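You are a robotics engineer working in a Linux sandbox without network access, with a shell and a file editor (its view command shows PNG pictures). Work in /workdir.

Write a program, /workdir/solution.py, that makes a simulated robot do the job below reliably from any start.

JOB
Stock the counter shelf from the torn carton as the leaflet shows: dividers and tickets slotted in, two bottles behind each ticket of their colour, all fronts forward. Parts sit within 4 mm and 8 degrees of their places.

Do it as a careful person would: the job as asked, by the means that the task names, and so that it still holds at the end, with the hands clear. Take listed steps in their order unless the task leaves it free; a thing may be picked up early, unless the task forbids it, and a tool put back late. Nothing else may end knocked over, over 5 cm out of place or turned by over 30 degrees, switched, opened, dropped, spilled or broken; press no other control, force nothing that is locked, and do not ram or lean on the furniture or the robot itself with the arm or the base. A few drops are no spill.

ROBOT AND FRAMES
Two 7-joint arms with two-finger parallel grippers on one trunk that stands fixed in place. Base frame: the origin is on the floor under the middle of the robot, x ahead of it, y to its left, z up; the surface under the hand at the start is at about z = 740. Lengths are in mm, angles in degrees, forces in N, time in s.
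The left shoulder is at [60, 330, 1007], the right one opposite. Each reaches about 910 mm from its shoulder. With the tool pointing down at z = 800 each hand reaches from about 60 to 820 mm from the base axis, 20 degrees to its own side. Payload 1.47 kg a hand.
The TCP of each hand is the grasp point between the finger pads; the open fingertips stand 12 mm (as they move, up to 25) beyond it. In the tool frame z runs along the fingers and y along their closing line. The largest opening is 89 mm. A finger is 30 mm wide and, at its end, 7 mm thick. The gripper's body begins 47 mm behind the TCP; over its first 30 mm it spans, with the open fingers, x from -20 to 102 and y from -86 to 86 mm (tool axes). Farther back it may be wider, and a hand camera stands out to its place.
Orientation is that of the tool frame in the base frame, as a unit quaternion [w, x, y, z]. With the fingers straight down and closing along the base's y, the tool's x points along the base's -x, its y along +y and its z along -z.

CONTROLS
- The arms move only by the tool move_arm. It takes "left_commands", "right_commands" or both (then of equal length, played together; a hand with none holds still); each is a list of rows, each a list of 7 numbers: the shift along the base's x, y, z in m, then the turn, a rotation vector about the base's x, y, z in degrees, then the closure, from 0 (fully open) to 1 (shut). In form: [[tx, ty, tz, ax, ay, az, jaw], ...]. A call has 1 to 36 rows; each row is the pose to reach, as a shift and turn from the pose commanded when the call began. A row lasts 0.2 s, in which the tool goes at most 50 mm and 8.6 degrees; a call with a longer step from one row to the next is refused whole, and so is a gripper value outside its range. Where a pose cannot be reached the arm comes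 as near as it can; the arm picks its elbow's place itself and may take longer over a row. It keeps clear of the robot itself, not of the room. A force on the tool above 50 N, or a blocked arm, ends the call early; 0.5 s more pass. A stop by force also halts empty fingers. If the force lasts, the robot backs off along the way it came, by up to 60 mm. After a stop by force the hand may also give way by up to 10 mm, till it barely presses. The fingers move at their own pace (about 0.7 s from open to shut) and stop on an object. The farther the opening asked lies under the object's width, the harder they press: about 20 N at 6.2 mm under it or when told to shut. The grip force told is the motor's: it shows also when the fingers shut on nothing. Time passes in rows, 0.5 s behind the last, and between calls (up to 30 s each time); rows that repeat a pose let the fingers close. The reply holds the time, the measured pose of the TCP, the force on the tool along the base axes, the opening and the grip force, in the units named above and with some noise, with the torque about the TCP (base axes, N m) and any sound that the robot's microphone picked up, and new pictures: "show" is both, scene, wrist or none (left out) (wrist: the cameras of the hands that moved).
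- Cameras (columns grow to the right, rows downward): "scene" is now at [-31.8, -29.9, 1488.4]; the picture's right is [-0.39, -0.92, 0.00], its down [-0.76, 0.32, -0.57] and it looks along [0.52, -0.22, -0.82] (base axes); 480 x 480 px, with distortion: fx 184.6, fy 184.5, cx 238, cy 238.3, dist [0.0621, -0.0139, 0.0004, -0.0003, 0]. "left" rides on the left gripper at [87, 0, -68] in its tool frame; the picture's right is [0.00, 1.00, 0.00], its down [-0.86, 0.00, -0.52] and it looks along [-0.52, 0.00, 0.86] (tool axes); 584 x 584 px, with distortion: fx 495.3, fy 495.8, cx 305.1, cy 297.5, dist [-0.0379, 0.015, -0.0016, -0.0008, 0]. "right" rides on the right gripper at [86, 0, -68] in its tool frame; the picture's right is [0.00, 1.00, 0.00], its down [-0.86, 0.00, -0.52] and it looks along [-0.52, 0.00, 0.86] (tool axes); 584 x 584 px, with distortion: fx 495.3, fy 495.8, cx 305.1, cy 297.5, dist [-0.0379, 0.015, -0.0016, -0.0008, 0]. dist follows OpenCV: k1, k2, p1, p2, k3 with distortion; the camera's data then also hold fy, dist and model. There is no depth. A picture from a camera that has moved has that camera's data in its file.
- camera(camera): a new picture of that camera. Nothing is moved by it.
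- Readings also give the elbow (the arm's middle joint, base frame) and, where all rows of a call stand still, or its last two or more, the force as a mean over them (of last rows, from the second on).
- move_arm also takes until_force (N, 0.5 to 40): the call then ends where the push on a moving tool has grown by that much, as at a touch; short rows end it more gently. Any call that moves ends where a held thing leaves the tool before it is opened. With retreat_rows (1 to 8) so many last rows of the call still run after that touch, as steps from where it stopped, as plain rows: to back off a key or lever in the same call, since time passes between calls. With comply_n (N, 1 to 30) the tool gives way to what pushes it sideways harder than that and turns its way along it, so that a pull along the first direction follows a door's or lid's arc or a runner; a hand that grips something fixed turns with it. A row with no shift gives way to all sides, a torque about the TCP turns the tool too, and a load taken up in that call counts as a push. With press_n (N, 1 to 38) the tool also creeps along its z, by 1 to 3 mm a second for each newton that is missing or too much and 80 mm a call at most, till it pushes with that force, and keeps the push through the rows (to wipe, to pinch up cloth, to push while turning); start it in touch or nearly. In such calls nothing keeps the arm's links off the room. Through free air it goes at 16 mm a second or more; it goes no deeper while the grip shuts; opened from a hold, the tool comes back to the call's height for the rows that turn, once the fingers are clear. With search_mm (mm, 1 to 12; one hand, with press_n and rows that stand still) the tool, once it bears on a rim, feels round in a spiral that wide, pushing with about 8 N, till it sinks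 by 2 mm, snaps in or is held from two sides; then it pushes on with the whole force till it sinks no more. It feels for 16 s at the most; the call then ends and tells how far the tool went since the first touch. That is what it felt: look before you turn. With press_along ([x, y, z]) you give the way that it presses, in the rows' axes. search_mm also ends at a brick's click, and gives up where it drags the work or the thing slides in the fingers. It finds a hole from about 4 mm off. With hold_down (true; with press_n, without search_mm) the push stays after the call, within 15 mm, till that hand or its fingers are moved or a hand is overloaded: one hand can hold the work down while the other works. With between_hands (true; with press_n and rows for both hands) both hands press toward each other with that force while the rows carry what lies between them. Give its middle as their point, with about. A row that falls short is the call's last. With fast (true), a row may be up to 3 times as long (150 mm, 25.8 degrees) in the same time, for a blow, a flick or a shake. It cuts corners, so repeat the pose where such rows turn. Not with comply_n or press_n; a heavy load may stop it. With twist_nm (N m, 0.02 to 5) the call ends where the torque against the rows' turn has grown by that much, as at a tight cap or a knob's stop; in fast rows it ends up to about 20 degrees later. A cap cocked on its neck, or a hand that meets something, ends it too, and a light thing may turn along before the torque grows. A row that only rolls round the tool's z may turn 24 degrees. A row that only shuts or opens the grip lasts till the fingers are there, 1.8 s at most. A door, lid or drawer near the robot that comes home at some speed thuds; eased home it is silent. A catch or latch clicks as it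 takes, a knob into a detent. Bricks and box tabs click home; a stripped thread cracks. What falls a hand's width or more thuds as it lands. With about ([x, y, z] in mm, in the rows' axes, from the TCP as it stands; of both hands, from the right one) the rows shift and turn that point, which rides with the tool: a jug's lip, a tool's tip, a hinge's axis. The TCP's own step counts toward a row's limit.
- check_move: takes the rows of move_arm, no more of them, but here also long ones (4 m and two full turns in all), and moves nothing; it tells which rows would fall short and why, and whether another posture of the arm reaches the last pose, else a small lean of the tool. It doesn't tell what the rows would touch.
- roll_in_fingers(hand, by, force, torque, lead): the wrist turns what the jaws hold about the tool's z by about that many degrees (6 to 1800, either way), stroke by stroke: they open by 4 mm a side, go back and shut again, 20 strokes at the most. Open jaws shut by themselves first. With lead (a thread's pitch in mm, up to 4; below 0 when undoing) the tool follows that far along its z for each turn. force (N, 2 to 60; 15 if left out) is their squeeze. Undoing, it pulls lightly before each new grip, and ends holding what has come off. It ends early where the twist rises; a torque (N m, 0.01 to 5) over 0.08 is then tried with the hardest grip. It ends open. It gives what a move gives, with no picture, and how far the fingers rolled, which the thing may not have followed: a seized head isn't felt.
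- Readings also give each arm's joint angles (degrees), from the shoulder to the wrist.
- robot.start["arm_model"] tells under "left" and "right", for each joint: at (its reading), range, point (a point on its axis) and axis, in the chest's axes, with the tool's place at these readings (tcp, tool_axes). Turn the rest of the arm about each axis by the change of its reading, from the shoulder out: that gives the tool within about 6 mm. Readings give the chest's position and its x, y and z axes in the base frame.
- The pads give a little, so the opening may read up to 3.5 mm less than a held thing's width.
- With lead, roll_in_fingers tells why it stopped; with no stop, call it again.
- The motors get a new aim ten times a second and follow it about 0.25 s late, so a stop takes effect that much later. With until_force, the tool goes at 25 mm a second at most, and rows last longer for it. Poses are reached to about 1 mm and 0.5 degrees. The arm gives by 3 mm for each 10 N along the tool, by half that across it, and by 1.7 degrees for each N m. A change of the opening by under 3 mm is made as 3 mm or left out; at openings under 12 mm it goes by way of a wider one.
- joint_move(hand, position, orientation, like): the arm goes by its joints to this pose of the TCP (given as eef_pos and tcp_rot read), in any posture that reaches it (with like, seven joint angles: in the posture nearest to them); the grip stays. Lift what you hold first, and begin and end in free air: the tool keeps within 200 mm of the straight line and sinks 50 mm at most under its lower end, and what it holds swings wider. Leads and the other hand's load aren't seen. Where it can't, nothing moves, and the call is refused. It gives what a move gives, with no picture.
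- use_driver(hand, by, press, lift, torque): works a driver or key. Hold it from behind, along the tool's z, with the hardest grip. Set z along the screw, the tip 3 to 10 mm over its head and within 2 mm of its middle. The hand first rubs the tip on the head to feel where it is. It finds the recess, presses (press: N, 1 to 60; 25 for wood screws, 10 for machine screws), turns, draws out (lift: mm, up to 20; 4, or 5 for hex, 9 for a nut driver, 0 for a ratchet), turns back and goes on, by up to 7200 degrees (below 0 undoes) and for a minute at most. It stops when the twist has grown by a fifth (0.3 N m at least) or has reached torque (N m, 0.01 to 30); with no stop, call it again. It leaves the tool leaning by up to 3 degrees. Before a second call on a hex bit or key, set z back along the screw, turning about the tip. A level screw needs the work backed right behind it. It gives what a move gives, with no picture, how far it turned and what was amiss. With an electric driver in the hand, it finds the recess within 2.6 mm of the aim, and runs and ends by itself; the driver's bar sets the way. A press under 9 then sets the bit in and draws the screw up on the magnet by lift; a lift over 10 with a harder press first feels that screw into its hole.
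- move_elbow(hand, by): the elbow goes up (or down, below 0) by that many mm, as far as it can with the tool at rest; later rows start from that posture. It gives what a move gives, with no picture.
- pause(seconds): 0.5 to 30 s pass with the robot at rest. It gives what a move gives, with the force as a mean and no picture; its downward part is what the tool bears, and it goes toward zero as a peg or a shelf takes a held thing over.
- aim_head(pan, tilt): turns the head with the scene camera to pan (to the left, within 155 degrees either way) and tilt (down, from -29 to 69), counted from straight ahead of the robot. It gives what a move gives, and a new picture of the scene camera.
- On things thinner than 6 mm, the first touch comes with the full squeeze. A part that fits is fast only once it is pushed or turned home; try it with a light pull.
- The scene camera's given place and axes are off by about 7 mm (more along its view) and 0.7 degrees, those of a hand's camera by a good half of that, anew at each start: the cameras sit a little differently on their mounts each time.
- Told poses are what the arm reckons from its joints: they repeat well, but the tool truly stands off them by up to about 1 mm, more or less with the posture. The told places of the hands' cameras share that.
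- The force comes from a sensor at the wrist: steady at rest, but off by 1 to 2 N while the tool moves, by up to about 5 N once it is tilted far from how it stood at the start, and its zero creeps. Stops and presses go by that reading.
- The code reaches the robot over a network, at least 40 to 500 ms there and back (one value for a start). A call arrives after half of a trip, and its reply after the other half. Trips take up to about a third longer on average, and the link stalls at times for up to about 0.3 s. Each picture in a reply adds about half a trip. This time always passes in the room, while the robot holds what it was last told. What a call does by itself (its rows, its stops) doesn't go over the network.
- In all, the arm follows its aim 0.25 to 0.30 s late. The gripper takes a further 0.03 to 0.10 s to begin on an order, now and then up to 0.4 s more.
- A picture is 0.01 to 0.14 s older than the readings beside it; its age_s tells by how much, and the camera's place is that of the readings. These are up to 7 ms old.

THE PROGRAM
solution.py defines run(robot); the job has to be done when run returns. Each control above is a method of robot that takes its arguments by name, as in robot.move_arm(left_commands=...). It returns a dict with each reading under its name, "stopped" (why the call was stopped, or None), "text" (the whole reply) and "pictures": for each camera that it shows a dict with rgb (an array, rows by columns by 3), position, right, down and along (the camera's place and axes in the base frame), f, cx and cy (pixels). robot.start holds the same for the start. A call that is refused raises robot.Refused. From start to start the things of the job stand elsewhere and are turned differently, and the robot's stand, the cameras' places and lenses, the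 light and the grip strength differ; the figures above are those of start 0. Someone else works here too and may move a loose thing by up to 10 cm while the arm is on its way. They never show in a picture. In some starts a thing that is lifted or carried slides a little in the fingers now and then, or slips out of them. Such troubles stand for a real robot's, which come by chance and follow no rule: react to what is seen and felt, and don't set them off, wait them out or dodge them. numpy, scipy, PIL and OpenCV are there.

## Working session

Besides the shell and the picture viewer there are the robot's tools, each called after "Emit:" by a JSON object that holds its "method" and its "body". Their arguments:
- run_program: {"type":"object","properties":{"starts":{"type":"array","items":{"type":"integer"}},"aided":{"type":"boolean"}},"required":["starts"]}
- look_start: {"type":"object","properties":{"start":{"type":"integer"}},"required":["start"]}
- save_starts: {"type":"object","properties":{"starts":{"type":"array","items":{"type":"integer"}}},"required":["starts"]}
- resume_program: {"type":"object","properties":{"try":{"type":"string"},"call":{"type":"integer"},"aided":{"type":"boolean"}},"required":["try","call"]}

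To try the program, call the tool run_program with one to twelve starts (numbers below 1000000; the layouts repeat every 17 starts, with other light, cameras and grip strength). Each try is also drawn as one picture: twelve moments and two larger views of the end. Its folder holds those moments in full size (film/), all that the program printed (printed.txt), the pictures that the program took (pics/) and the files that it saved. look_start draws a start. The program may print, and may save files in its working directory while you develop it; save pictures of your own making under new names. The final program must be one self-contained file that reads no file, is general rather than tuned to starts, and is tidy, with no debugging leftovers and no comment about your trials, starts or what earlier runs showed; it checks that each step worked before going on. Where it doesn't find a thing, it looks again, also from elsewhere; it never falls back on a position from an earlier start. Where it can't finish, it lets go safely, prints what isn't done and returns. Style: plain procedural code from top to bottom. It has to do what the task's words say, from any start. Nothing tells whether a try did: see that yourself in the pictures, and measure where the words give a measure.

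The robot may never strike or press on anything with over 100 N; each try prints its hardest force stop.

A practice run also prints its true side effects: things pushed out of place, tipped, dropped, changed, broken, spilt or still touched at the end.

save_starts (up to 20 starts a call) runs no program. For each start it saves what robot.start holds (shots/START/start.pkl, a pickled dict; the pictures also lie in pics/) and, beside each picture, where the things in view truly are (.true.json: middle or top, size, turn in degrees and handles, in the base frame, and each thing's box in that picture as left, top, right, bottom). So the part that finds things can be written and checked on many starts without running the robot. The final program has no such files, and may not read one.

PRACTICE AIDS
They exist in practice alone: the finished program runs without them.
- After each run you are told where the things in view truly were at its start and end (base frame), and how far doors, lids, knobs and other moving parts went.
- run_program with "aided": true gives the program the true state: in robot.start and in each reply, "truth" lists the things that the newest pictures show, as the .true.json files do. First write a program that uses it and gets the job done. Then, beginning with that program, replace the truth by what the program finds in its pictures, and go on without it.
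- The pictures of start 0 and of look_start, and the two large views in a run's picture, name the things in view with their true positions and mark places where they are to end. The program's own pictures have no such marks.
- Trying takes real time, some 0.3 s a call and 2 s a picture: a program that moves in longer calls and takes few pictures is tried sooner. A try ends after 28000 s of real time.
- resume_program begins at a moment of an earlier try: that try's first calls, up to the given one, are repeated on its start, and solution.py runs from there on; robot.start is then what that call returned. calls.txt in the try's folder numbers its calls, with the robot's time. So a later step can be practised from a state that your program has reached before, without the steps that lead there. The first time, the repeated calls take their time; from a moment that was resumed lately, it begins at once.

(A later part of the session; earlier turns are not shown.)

```bash
cd /workdir && ls && wc -l src/*.py && cat mk.py
```

```text
base.py
cal
cal5.pkl
col.py
dev.py
dev_head.py
drops.py
drops2.py
e1.py
ed.py
ev.py
ev.sh
exp1.py
exp2.py
exp3.py
exp4.py
exp5.py
exp6.py
exp_motion.py
f2.py
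f3.py
f4.py
faces.pkl
faces.py
fitmodel.py
found.pkl
lay.py
lib.py
m4.pkl
m4b.pkl
mk.py
mkcal.py
mkres.py
mktick.py
mont.py
off.py
p.prof
par.sh
pics
pl.py
prog.py
runs
sh.sh
shapefit.py
shapes.pkl
shots
solution.py
src
start0
t1.py
t10.py
t11.py
t12.py
t13.py
t14.py
t15.py
t16.py
t17.py
t18.py
t19.py
t2.py
t20.py
t21.py
t22.py
t23.py
t24.py
t25.py
t26.py
t27.py
t28.py
t29.py
t3.py
t30.py
t31.py
t32.py
t33.py
t34.py
t35.py
t36.py
t37.py
t38.py
t39.py
t4.py
t40.py
t41.py
t42.py
t43.py
t44.py
t45.py
t46.py
t5.py
t6.py
t7.py
t8.py
t9.py
v
  216 src/a_core.py
  169 src/b_shapes.py
  217 src/c_pictures.py
   66 src/d_fixtures.py
  354 src/e_parts.py
  108 src/f_travel.py
  140 src/g_looking.py
  234 src/h_planning.py
   92 src/i_handling.py
  175 src/y_run.py
 1771 total
import sys,glob
src=''.join(open(f).read() for f in sorted(glob.glob('src/[a-y]_*.py')))
open('prog.py','w').write(src)
extra=''.join(open(f).read() for f in sys.argv[1:] if f!='final')
open('solution.py','w').write(src.rstrip()+'\n' if 'final' in sys.argv else src+extra+open('dev_head.py').read())
```

```bash
cd /workdir && cat src/a_core.py src/b_shapes.py src/c_pictures.py
```

```text
"""Stock the counter shelf as its leaflet shows: dividers, tickets, back row, front row.

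The right arm does the work and its wrist camera does the looking. Lengths are in mm and
angles in degrees. A pose is a 4 x 4 matrix. A box is a pose with three half sizes.
"""
import functools
import itertools

import cv2
import numpy as np
from scipy import ndimage, optimize
from scipy.spatial.transform import Rotation

X, Y, Z = np.eye(3)
DOWN = np.diag([-1.0, 1.0, -1.0])
SHOULDER = np.array([60.0, -330.0, 1007.0])
WRIST_SPAN = 635.0
TABLE_HEIGHT = 740.0
TABLE_FRONT = 245.0
WIDE_OPEN = 89.0
LENS = np.array([86.0, 0.0, -68.0])
SIGHT = np.array([-0.52, 0.0, 0.86])

world = {"random": np.random.default_rng(0)}


# ------------------------------------------------------------------ geometry

def unit(vector):
    return vector / (np.linalg.norm(vector, axis=-1, keepdims=True) + 1e-12)


def turn(axis, degrees=1.0):
    return cv2.Rodrigues(np.radians(np.asarray(axis, float) * degrees))[0]


def turn_of(rotation):
    return Rotation.from_matrix(rotation).as_rotvec(degrees=True)


def heading(degrees):
    return turn(Z, degrees) @ X


def bearing(vector):
    return np.degrees(np.arctan2(vector[1], vector[0]))


def wrapped(degrees):
    return (degrees + 180) % 360 - 180


def frame(position=(0, 0, 0), rotation=np.eye(3)):
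    pose = np.eye(4)
    pose[:3, :3], pose[:3, 3] = rotation, position
    return pose


def standing(x, y, z, yaw):
    return frame((x, y, z), turn(Z, yaw))


def inverse(pose):
    return frame(-pose[:3, 3] @ pose[:3, :3], pose[:3, :3].T)


def apply(pose, points):
    return np.asarray(points) @ pose[:3, :3].T + pose[:3, 3]


def shifted(pose, shift):
    return frame(pose[:3, 3] + shift, pose[:3, :3])


def turned_about(pose, rotation, pivot):
    return frame(pivot + rotation @ (pose[:3, 3] - pivot), rotation @ pose[:3, :3])


def difference(a, b):
    """Distance and angle between two poses."""
    return np.linalg.norm(a[:3, 3] - b[:3, 3]), np.linalg.norm(turn_of(a[:3, :3] @ b[:3, :3].T))


def lattice(*axes):
    return np.stack(np.meshgrid(*axes, indexing="ij"), -1)


# ------------------------------------------------------------------ the arm

def azimuth(position):
    return bearing(position - SHOULDER)


def tool_rotation(yaw, swing=(0, 0, 0)):
    """Fingers down, turned about the vertical by yaw, then swung about a level axis."""
    return turn(Z, yaw) @ turn(swing) @ DOWN


def yaw_and_swing(pose):
    """Undo tool_rotation, with the yaw counted within the range of the last joint."""
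    axis = np.cross(-Z, pose[:3, 2])
    swing = unit(axis) * np.degrees(np.arctan2(np.linalg.norm(axis), -pose[2, 2]))
    yaw = bearing((turn(-swing) @ pose[:3, :3] @ DOWN)[:, 0])
    middle = azimuth(pose[:3, 3]) - 168
    return middle + wrapped(yaw - middle), turn(Z, -yaw) @ swing


def stretch(pose):
    """How far the wrist has to be from the shoulder."""
    arm = pose[:3, 3] - 247 * pose[:3, 2] - SHOULDER
    along = arm @ pose[:3, 2]
    return np.hypot(along, np.sqrt(max(arm @ arm - along ** 2, 0)) - 76)


def tilt_of(axis):
    return np.degrees(np.arccos(np.clip(axis[2], -1, 1)))


def reachable(pose):
    return (tilt_of(-pose[:3, 2]) < 66 and 200 < stretch(pose) <= WRIST_SPAN
            and -310 < yaw_and_swing(pose)[0] - azimuth(pose[:3, 3]) < -20)


def eased(pose, pivot):
    """Lean the tool about the pivot just so far that the arm reaches."""
    axis = heading(azimuth(pose[:3, 3]) - 90)
    for lean in np.arange(0, 60, 0.5):
        leaned = turned_about(pose, turn(axis, lean), pivot)
        if stretch(leaned) <= WRIST_SPAN:
            break
    return leaned


def between(start, end, step=36.0):
    """Poses from start to end that take the wrist the way round that it can go."""
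    (yaw0, swing0), (yaw1, swing1) = yaw_and_swing(start), yaw_and_swing(end)
    shift = end[:3, 3] - start[:3, 3]
    count = int(max(np.linalg.norm(shift) / step, (abs(yaw1 - yaw0) + np.linalg.norm(swing1 - swing0)) / 7.5)) + 1
    return [frame(start[:3, 3] + shift * t, tool_rotation(yaw0 + (yaw1 - yaw0) * t, swing0 + (swing1 - swing0) * t))
            for t in np.arange(1, count + 1) / count]


def joint_axes():
    """For each joint as the arm stands now, the shift at the origin and the turn that one degree of it gives."""
    model, pose, axes = world["arm"], frame(world["reply"]["chest position"]), []
    for point, axis, at, angle in zip(model["point"], model["axis"], model["at"], world["reply"]["right_joint angles"]):
        axes.append((apply(pose, point), pose[:3, :3] @ axis))
        pose = pose @ turned_about(np.eye(4), turn(axis, angle - at), np.array(point))
    points, directions = np.array(axes).transpose(1, 0, 2)
    return np.c_[np.radians(np.cross(points, directions)), directions]


def correction(axes):
    """What takes the hand from its told pose to its true one, given the small errors in the joints' zeros."""
    motion = world["zeros"] @ axes
    return frame(motion[:3], turn(motion[3:]))


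def told_pose():
    w, x, y, z = world["reply"]["right_tcp_rot"]
    return frame(world["reply"]["right_eef_pos"], Rotation.from_quat([x, y, z, w]).as_matrix())


def measured_pose():
    return correction(joint_axes()) @ told_pose()


def commanded_pose():
    return correction(joint_axes()) @ world["aim"]


def opening():
    return world["reply"]["right_gripper_width"]


def rows_for(poses):
    start = world["aim"]
    return [[*((pose[:3, 3] - start[:3, 3]) / 1000).tolist(), *turn_of(pose[:3, :3] @ start[:3, :3].T).tolist(), world["jaw"]]
            for pose in poses]


def move(poses, width=None, step=40.0, hold=1, **options):
    """Go through the poses. Returns None on arrival, else "lost", "touch" or "short"."""
    if width is not None:
        world["jaw"] = float(np.clip(1 - width / WIDE_OPEN, 0, 1))
    path, last, to_told = [], world["aim"], inverse(correction(joint_axes()))
    for pose in [to_told @ pose for pose in poses]:
        shift, twist = pose[:3, 3] - last[:3, 3], turn_of(pose[:3, :3] @ last[:3, :3].T)
        count = int(max(np.linalg.norm(shift) / step, np.linalg.norm(twist) / 8.2)) + 1
        path += [frame(last[:3, 3] + shift * t, turn(twist, t) @ last[:3, :3]) for t in np.arange(1, count + 1) / count]
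        last = pose
    path += [last] * hold
    for first in range(0, len(path), 36):
        piece = path[first:first + 36]
        reply = world["reply"] = world["robot"].move_arm(right_commands=rows_for(piece), **options)
        distance, angle = difference(told_pose(), piece[-1])
        short = distance > 5 or angle > 4
        world["aim"] = told_pose() if short or reply["stopped"] or "press_n" in options else piece[-1]
        if reply["stopped"]:
            return "lost" if "left the tool" in reply["stopped"] else "touch"
        if short:
            return "short"
    return None


def stow_left_arm():
    shift = (np.array([330.0, 520.0, 1130.0]) - world["reply"]["left_eef_pos"]) / 1000
    count = int(np.linalg.norm(shift) / 0.04) + 1
    world["reply"] = world["robot"].move_arm(left_commands=[[*(shift * k / count).tolist(), 0, 0, 0, 0] for k in range(1, count + 1)])


def viewpoint(target, yaw, tilt, distance):
    """Tool pose whose camera looks at the target along the yaw, tilted from straight down."""
    rotation = tool_rotation(yaw, -Y * (tilt - 31))
    return eased(frame(target - rotation @ (LENS + distance * SIGHT), rotation), target)


# ------------------------------------------------------------------ shapes
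# Boxes are kept as rows: three axes, the middle, the half sizes. The fixtures' x runs away
# from the robot. A part stands on its origin, with x along its width and its front toward -y.

def blocks(*extents):
    """Boxes from their extents (x from, x to, y from, y to, z from, z to)."""
    ends = np.array(extents, float).reshape(-1, 3, 2)
    return np.concatenate([np.tile(np.eye(3), (len(ends), 1, 1)), ends.mean(2)[:, None], abs(np.diff(ends))[:, None, :, 0] / 2], 1)


def placed(boxes, pose):
    moved = boxes.copy()
    moved[:, :4] = boxes[:, :4] @ pose[:3, :3].T
    moved[:, 3] += pose[:3, 3]
    return moved


def grown(boxes, margin):
    bigger = boxes.copy()
    bigger[:, 4] += margin
    return bigger


def corners(boxes):
    signs = np.array(list(itertools.product((-1, 1), repeat=3)))
    return boxes[:, 3:4] + (signs * boxes[:, 4:5]) @ boxes[:, :3]


def rim(x, y, half_x, half_y, z):
    points = [(x + i * half_x, y + j * half_y, z) for i, j in ((-1, -1), (1, -1), (1, 1), (-1, 1))]
    return list(zip(points, points[1:] + points[:1]))


def dotted(lines, spacing=5.0):
    """Points along the lines, and the direction at each."""
    points, directions = [], []
    for start, end in np.array(lines, float):
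        count = max(2, int(np.linalg.norm(end - start) / spacing))
        points += list(np.linspace(start, end, count + 2)[1:-1])
        directions += [unit(end - start)] * count
    return np.array(points), np.array(directions)


LANES = {"pink": 105.0, "yellow": 35.0, "blue": -35.0, "black": -105.0}
DIVIDER_SLOTS = (-70.0, 0.0, 70.0)
BOTTLE_ROWS = (22.5, -22.5)
SHELF_FLOOR = 30.0
TICKET_SLOT = (-76.0, 20.0)
TICKET_SOCKETS = [(x, -72.0) for x in (-75.0, -25.0, 25.0, 75.0)]
DIVIDER_SOCKETS = [(0.0, y) for y in (16.0, 58.0, 100.0)]
RACK_FLOOR = 8.0


def shelf_shape():
    boxes = [(-67.5, 67.5, -140, 140, 0, 30), (-70.4, -67.5, -140, 140, 0, 46), (-82.5, -67.5, -140, 140, 0, 32),
             (67.5, 70.4, -140, 140, 0, 99.5)]
    lines = [((x, -140, z), (x, 140, z)) for x, z in ((-67.5, 46), (-70.4, 46), (-82.5, 32), (-82.5, 0), (67.5, 99.5), (67.5, 46))]
    for side in (-1, 1):
        inner, outer = side * 140, side * 143.8
        boxes += [(-70.2, 70.2, inner, outer, 0, 85), (-42, 42, outer, side * 163, 0, 3)]
        lines += [((-82.5, inner, 0), (-82.5, inner, 32)), ((-82.5, inner, 32), (-70.4, inner, 32)),
                  ((-70.2, inner, 85), (67.5, inner, 85)), ((-70.2, outer, 85), (67.5, outer, 85)),
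                  ((-70.2, outer, 85), (-70.2, outer, 0)), ((-53.5, inner, 30), (53.5, inner, 30))]
        for y in LANES.values():
            low, high = (y + way * (35 if abs(y + way * 35) > 100 else 29.6) for way in (-1, 1))
            boxes.append((side * 53.5, side * 67.5, low, high, 0, 46))
            lines += [((side * 53.5, low, z), (side * 53.5, high, z)) for z in (30, 46)]
        for y, way in itertools.product(DIVIDER_SLOTS, (-1, 1)):
            lines += [((side * 53.5, y + way * 5.4, 46), (side * 67.5, y + way * 5.4, 46)),
                      ((side * 53.5, y + way * 2.5, 30), (side * 53.5, y + way * 2.5, 41))]
    for y in LANES.values():
        lines += rim(-77.3, y, 3.2, 28.5, 32)
    return dict(boxes=blocks(*boxes), edges=dotted(lines))


def rack_shape():
    boxes, lines = [(-100, 100, -125, 125, 0, 8)], rim(0, 0, 99.9, 124.7, 8)
    for sockets, half_x, half_y in ((TICKET_SOCKETS, 7.6, 32), (DIVIDER_SOCKETS, 72.6, 7.7)):
        for x, y in sockets:
            boxes.append((x - half_x, x + half_x, y - half_y, y + half_y, 0, 20))
            lines += rim(x, y, half_x, half_y, 8) + rim(x, y, half_x, half_y, 20) + rim(x, y, half_x - 3.1, half_y - 3.1, 20)
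    return dict(boxes=blocks(*boxes), edges=dotted(lines))


def carton_shape():
    """The torn upper edges are uneven and bulge outward, so only the lower edges and the corners are given."""
    boxes = [(-115.5, 115.5, -130.5, 130.5, 0, 5)]
    for side, (inner, outer, low) in itertools.product((-1, 1), ((110, 115.5, 0), (115.5, 122, 45))):
        boxes += [(side * inner, side * outer, -130.5, 130.5, low, 85), (-115.5, 115.5, side * (inner + 15), side * (outer + 15), low, 85)]
    lines = rim(0, 0, 115.5, 130.5, 0) + rim(0, 0, 110, 125, 5)
    return dict(boxes=blocks(*boxes), edges=dotted(lines + [(start, (*start[:2], 45)) for start, _ in lines]))


def ring_shape(heights, half_widths, half_depths, squareness, boxes):
    """A part as a stack of rounded rectangles, closed below and above."""
    angles = np.arange(40) * np.pi / 20
    power = np.pad(np.broadcast_to(squareness, len(heights)), 1, "edge")[:, None]
    radius = (abs(np.cos(angles)) ** power + abs(np.sin(angles)) ** power) ** (-1 / power)
    mesh = np.stack([np.r_[0.01, half_widths, 0.01][:, None] * radius * np.cos(angles),
                     np.r_[0.01, half_depths, 0.01][:, None] * radius * np.sin(angles),
                     np.pad(heights, 1, "edge")[:, None] + 0 * radius], -1)
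    beside = np.roll(mesh, -1, 1)
    return dict(mesh=mesh, boxes=blocks(*boxes), height=heights[-1],
                normals=unit(np.cross(beside[1:] - mesh[:-1], mesh[1:] - beside[:-1])),
                middles=(mesh[1:] + mesh[:-1] + beside[1:] + beside[:-1]) / 4)


def bottle_shape(half_widths, squareness):
    heights = [0, 2.6, 8, 21, 36, 52, 67, 83, 95, 101.5, 106, 109, 109.01, 135]
    half_depths = [13.4, 14.9, 15.1, 15.2, 15.3, 15.3, 15.3, 15.3, 15.0, 14.8, 14.3, 13.9, 13.5, 12.2]
    return ring_shape(heights, half_widths + [19.4, 17.0], half_depths, [squareness] * 12 + [2.6, 2.6],
                      [(-26.5, 26.5, -15.5, 15.5, 0, 109), (-19, 19, -13.2, 13.2, 109, 135)])


SHAPES = {
    "shelf": shelf_shape(),
    "rack": rack_shape(),
    "carton": carton_shape(),
    "leaflet": dict(boxes=placed(blocks((0, 60, -212, 212, 0, 300)), frame(rotation=turn(Y, 27)))),
    "divider": ring_shape([0, 14, 28, 43, 49, 53.6, 56.9, 58], [66.5] * 4 + [65.3, 62.1, 57.2, 51.5], [2] * 8, 60,
                          [(-66.5, 66.5, -2, 2, 0, 58)]),
    "ticket": dict(ring_shape([0, 14, 28, 42.2], [25.8] * 4, [1.9] * 4, 60, [(-26, 26, -2, 2, 0, 42.2)]),
                   price_box=dotted([[(x, -2, z) for x, z, _ in line] for line in rim(0, 22.5, 22.9, 8.1, 0)], 2.6)),
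    "pink": bottle_shape([22.3, 23.7, 25.2, 26.2, 24.4, 21.9, 21.6, 23.0, 23.8, 22.7, 21.4, 20.2], 2.4),
    "yellow": bottle_shape([20.5, 23.5, 24.6, 26.0, 26.4, 25.6, 24.3, 21.7, 19.7, 19.4, 19.4, 19.4], 2.2),
    "blue": bottle_shape([18.8, 20.0, 20.5, 21.7, 22.8, 24.0, 25.3, 26.4, 26.6, 26.4, 24.3, 20.0], 3.1),
    "black": bottle_shape([24.5, 26.0, 26.4, 26.6, 26.7, 26.7, 26.7, 26.7, 26.7, 26.7, 25.8, 23.4], 4.3),
}


def new_thing(kind, pose, colour=None):
    return dict(kind=kind, colour=colour, pose=pose, shape=SHAPES[colour if kind == "bottle" else kind],
                last_pose=None, faced=False, evidence=0.0, squared=False, doubted=False, views=[], moves=0, setbacks=0, leeway=0.0)


def boxes_of(things):
    return np.concatenate([placed(thing["shape"]["boxes"], thing["pose"]) for thing in things] + [np.zeros((0, 5, 3))])


def middle_of(part):
    return apply(part["pose"], Z * part["shape"]["height"] / 2)


def others(*excluded):
    """Every thing whose place is known, but for the given ones."""
    return [thing for thing in world["things"] if thing["pose"] is not None and not any(thing is other for other in excluded)]


def parts(*kinds):
    return [thing for thing in world["things"] if thing["kind"] in kinds]


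def fingertip(width):
    return 25 - 0.93 * (55 - np.sqrt(55 ** 2 - (width / 2 - 8) ** 2))


def finger_boxes(width):
    """Both fingers and their linkage, in the tool frame."""
    tip, extents = fingertip(width), []
    for half_x, inner, outer, back, front in ((14, 0, 7, 11, 0), (15, 0, 13.5, 44, 11), (10, 2, 21, 53, 44),
                                              (10, 2, 35, 61, 53), (10, 2, 51, 100, 61)):
        outer = min(width / 2 + outer, 87)
        extents += [(-half_x, half_x, side * (width / 2 + inner), side * outer, tip - back, tip - front) for side in (-1, 1)]
    return blocks(*extents)


PALM_BOXES = blocks((-20, 20, -53, 53, -77, -47), (-38, 38, -53, 53, -150, -77), (20, 102, -25, 25, -125, -52), (-46, 46, -46, 46, -290, -150))


# ------------------------------------------------------------------ pictures

CUES = {  # hue, saturation and brightness, the last as a share of the picture's grey
    "black": ((0, 360), (0.0, 0.30), (0.0, 0.42)),
    "pink": ((285, 338), (0.11, 1), (0.3, 9)),
    "yellow": ((43, 60), (0.45, 1), (0.35, 9)),
    "blue": ((192, 245), (0.33, 1), (0.2, 9)),
    "green": ((68, 115), (0.35, 1), (0.2, 9)),
    "glass": ((145, 188), (0.06, 0.22), (0.5, 9)),
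    "card": ((15, 41), (0.3, 1), (0.1, 0.72)),
    "wood": ((20, 41), (0.24, 1), (0.72, 9)),
    "grey": ((0, 360), (0.0, 0.06), (0.42, 9)),
}
CUE = {name: number for number, name in enumerate(CUES, 1)}
OLD_EDGE, NEW_EDGE, UNSEEN = 253, 254, 255
TINTS = {"pink": (1, -2, 1), "yellow": (1, 1, -2), "blue": (-1, 0, 1), "black": (-1, -1, -1)}


def camera_of(view):
    return correction(view["axes"]) @ view["told"] @ world["mount"]


def eye_of(view):
    return camera_of(view)[:3, 3]


def project(view, points):
    camera, picture = camera_of(view), view["lens"]
    local = (points - camera[:3, 3]) @ camera[:3, :3]
    x, y = (local[..., axis] / np.maximum(local[..., 2], 1.0) for axis in (0, 1))
    k1, k2, p1, p2 = picture["dist"][:4]
    square = np.minimum(x * x + y * y, 1.5)
    scale = 1 + k1 * square + k2 * square ** 2 + 2 * (p1 * y + p2 * x).clip(-0.1, 0.1)
    return np.stack([picture["f"] * (x * scale + p2 * square) + picture["cx"], picture["fy"] * (y * scale + p1 * square) + picture["cy"]], -1)


def view_from(picture):
    """A wrist picture with its colour cast taken out and each pixel given a cue."""
    rgb = cv2.GaussianBlur(picture["rgb"].astype(np.float32), (0, 0), 0.8) + 1
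    sample = rgb[::5, ::5].reshape(-1, 3)
    level = sample.mean(1)
    greyish = (np.ptp(sample, axis=1) < 0.25 * level) & (level > 0.5 * np.percentile(level, 80))
    greyish |= not greyish.any()
    world["casts"].append(np.median(sample[greyish] / level[greyish, None], 0))
    rgb /= (np.median(world["casts"], 0) * np.percentile(level[greyish], 60)).astype(np.float32)
    hsv = cv2.cvtColor(cv2.GaussianBlur(rgb, (0, 0), 0.8), cv2.COLOR_RGB2HSV)
    cues = np.zeros(rgb.shape[:2], np.uint8)
    for name, limits in CUES.items():
        cues[cv2.inRange(hsv, *map(tuple, np.array(limits, float).T.tolist())) > 0] = CUE[name]
    cues[hsv[..., 2] < 0.2] = CUE["black"]
    axes = Rotation.from_matrix(np.array([picture["right"], picture["down"], picture["along"]], float).T).as_matrix()
    view = dict(told=frame(picture["position"], axes), axes=joint_axes(), lens={key: picture[key] for key in ("f", "fy", "cx", "cy", "dist")},
                tones=np.sqrt(rgb + 0.05), cues=cues)
    rays = lattice(np.arange(len(cues)) - picture["cy"], np.arange(len(cues)) - picture["cx"], [picture["f"]])[:, :, 0] @ axes.T[[1, 0, 2]]
    off_table = rays[..., 0] * (view["told"][2, 3] - TABLE_HEIGHT) < rays[..., 2] * (view["told"][0, 3] - TABLE_FRONT)
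    cues[off_table & (cues == CUE["black"])] = UNSEEN
    fingers = placed(grown(finger_boxes(opening()), 4.5), measured_pose())
    for outline in project(view, corners(fingers)):
        cv2.fillConvexPoly(cues, cv2.convexHull(outline.clip(-5000, 5000).astype(np.int32)), UNSEEN)
    cues[:3], cues[-3:], cues[:, :3], cues[:, -3:] = (UNSEEN,) * 4
    return view


def cues_at(view, points):
    pixels = np.round(project(view, points)).clip(0, len(view["cues"]) - 1).astype(int)
    return view["cues"][pixels[..., 1], pixels[..., 0]]


def sampled(image, pixels):
    return cv2.remap(image, pixels.astype(np.float32), None, cv2.INTER_LINEAR, borderMode=cv2.BORDER_REPLICATE)


def screened(eye, points, boxes):
    """Which points have one of the boxes between them and the eye."""
    if not len(points):
        return np.zeros(0, bool)
    middle = points.mean(0)
    along = np.clip((boxes[:, 3] - eye) @ (middle - eye) / np.sum((middle - eye) ** 2), 0, 1)
    aside = np.linalg.norm(eye + along[:, None] * (middle - eye) - boxes[:, 3], axis=1)
    boxes = boxes[aside < np.linalg.norm(boxes[:, 4], axis=1) + np.linalg.norm(points - middle, axis=1).max()]
    start = np.einsum("bij,bj->bi", boxes[:, :3], eye - boxes[:, 3])
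    way = ((points - eye) @ boxes[:, :3].reshape(-1, 3).T).reshape(len(points), -1, 3) + 1e-9
    low, high = (-boxes[:, 4] - start) / way, (boxes[:, 4] - start) / way
    enter, leave = np.minimum(low, high).max(2), np.maximum(low, high).min(2)
    return ((enter < leave) & (enter < 1) & (leave > 0)).any(1)


def in_sight(view, points, thing, margin=-0.7):
    """Which points on the thing the camera can see, with the other things grown by the margin."""
    own = thing["shape"]["boxes"].copy()
    own[:, 4] = own[:, 4] * (0.7, 0.7, 0.97) if thing["kind"] == "bottle" else own[:, 4] - 0.7
    seen = cues_at(view, points) != UNSEEN
    seen[seen] = ~screened(eye_of(view), points[seen], np.concatenate([placed(own, thing["pose"]), grown(boxes_of(others(thing)), margin)]))
    return seen


# ------------------------------------------------------------------ fitting shapes to edges

def outline_of(thing, view):
    """The points where the view should show an edge of the thing, and that edge's direction.

    A ticket's edges have its colour on one side. The third result is 1 where that is the inner side, -1 the outer, and 0 if unknown.
    """
    shape, pose = thing["shape"], thing["pose"]
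    printed = "price_box" in shape and thing["colour"] is not None
    if "edges" in shape:
        points, directions = shape["edges"]
    else:
        mesh = shape["mesh"]
        facing = np.sum((apply(inverse(pose), eye_of(view)) - shape["middles"]) * shape["normals"], -1) > 0
        crease = np.sum(shape["normals"][1:] * shape["normals"][:-1], -1) < 0.5
        ring, around = np.nonzero((facing[1:] != facing[:-1]) | (crease & facing[1:] & (not printed)))
        starts, ends = mesh[ring + 1, around], mesh[ring + 1, (around + 1) % mesh.shape[1]]
        ring, around = np.nonzero(facing != np.roll(facing, 1, 1))
        upright = mesh[ring + 1, around, 2] - mesh[ring, around, 2] > 1
        starts, ends = np.r_[starts, mesh[ring, around][upright]], np.r_[ends, mesh[ring + 1, around][upright]]
        counts = np.round(np.linalg.norm(ends - starts, axis=1) / 2.6).astype(int)
        which = np.repeat(np.arange(len(counts)), counts)
        share = (np.arange(len(which)) - np.repeat(np.cumsum(counts) - counts, counts) + 0.5) / counts[which]
        points, directions = starts[which] + (ends - starts)[which] * share[:, None], unit(ends - starts)[which]
    sides = np.full(len(points), int(printed))
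    if printed and thing["faced"] and unit(eye_of(view) - pose[:3, 3]) @ pose[:3, 1] < -0.25:
        box, along = shape["price_box"]
        points, directions, sides = np.r_[points, box], np.r_[directions, along], np.r_[sides, np.full(len(box), -1)]
    points, directions = apply(pose, points), directions @ pose[:3, :3].T
    seen = in_sight(view, points, thing)
    return points[seen], directions[seen], sides[seen]


def find_edges(thing, view, reach, slide=0):
    """Look across the expected outline for edges, after sliding it as a whole to where it fits best.

    Returns the outline's points, their normals in the picture, and how far along these the edge is (NaN for none).
    """
    points, directions, sides = outline_of(thing, view)
    if len(points) < 20:
        return points[:0], np.zeros((0, 2)), np.zeros(0)
    pixels = project(view, points)
    along = unit(project(view, points + directions) - pixels)
    normals = along[:, ::-1] * (-1, 1)
    span = int(reach + 1.5 * slide) + 2
    steps = np.arange(-span, span + 0.1, 0.5)
    across = pixels[:, None] + steps[:, None] * normals[:, None]
    profile = sum(sampled(view["tones"], across + offset * along[:, None]) for offset in (-1.5, 0, 1.5)) / 3
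    change = np.roll(profile, -1, 1) - np.roll(profile, 1, 1)
    slope = np.linalg.norm(change, axis=2)
    slope[:, [0, -1]] = 0
    if sides.any():
        inward = np.sign(np.sum((project(view, middle_of(thing)) - pixels) * normals, 1))
        slope *= (change @ TINTS[thing["colour"]]) * (sides * inward)[:, None] > 0
    rows, expected = np.arange(len(points)), np.zeros(len(points))
    if slide:
        offsets = lattice(*[np.arange(-slide, slide + 1)] * 2).reshape(-1, 2) @ normals.T
        strength = ndimage.gaussian_filter1d(slope / (slope + 0.06), 1.5, axis=1)
        expected = offsets[strength[rows, np.round(2 * (offsets + span)).astype(int)].sum(1).argmax()]
    peaks = (slope >= np.roll(slope, -1, 1)) & (slope > np.roll(slope, 1, 1)) & (slope > 0.014)
    away = (steps - expected[:, None]) / reach
    merit = peaks * np.sqrt(slope) * np.exp(-away ** 2) * (abs(away) <= 1)
    best = merit.argmax(1).clip(1, len(steps) - 2)
    before, at, after = (slope[rows, best + k] for k in (-1, 0, 1))
    offset = steps[best] + 0.25 * (before - after) / np.minimum(before - 2 * at + after, -1e-6)
    return points, normals, np.where(merit.max(1) > 0, offset, np.nan)


FREE = (30, 30, 30, 30, 30, 30)
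LEVEL = (30, 30, 0.5, 0.01, 0.01, 30)
ARM_SLACK = (3, 3, 3, 0.4, 0.4, 0.4) + (0.01, 0.1, 0.15, 0.1, 0.1, 0.1, 0.01)


def fit(things, views, stages, slack=LEVEL, calibrate=False):
    """Move the things until their outlines lie on the edges in the views.

    A stage is the reach and slide of one search for edges. The slack says how readily a thing shifts and
    turns along each base axis. With calibrate, the camera's seat on the hand and the joints' zeros are fitted too.
    """
    count = 6 * len(things)
    shared = count + 13 * calibrate
    stiffness = 1 / np.r_[np.tile(slack, len(things)), ARM_SLACK * calibrate, np.full(3 * len(views), 0.25)] ** 2
    total = np.zeros(len(stiffness))
    for reach, slide in stages:
        slopes, misses = [], []
        for (i, thing), (j, view) in itertools.product(enumerate(things), enumerate(views)):
            points, normals, offsets = find_edges(thing, view, reach, slide)
            points, normals, offsets = (array[np.isfinite(offsets)] for array in (points, normals, offsets))
            push = np.einsum("nkd,nd->nk", project(view, points[:, None] + np.eye(3)) - project(view, points)[:, None], normals)
            slope = np.zeros((len(points), len(total)))
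            slope[:, 6 * i:6 * i + 6] = np.c_[push, np.radians(np.cross(points - pivot_of(thing), push))]
            slope[:, shared + 3 * j:shared + 3 * j + 3] = push
            if calibrate:
                camera = camera_of(view)
                slope[:, count:shared] = -np.c_[push @ camera[:3, :3], np.radians(np.cross(points - camera[:3, 3], push)) @ camera[:3, :3],
                                                np.c_[push, np.radians(np.cross(points, push))] @ view["axes"].T]
            slopes.append(slope)
            misses.append(offsets)
        slopes, misses = np.concatenate(slopes), np.concatenate(misses)
        change = np.zeros(len(total))
        for scale in np.geomspace(reach + slide, max(0.6, reach / 4), 5):
            weights = 0.3 / (1 + ((slopes @ change - misses) / scale) ** 2)
            change = np.linalg.solve((slopes.T * weights) @ slopes + np.diag(stiffness), (slopes.T * weights) @ misses - stiffness * total)
        total[:shared] += change[:shared]
        for thing, step in zip(things, change[:count].reshape(-1, 6)):
            thing["pose"] = shifted(turned_about(thing["pose"], turn(step[3:]), pivot_of(thing)), step[:3])
        if calibrate:
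            seat_shift, seat_turn, zeros = np.split(change[count:shared], (3, 6))
            world.update(mount=world["mount"] @ frame(seat_shift, turn(seat_turn)), zeros=world["zeros"] + zeros)


def pivot_of(thing):
    return middle_of(thing) if "height" in thing["shape"] else thing["pose"][:3, 3]


def edge_support(thing, views):
    """The share of the expected outline that the views show."""
    offsets = np.concatenate([find_edges(thing, view, 3)[2] for view in views])
    return np.sum(abs(offsets) < 1.5) / (len(offsets) + 10)
```

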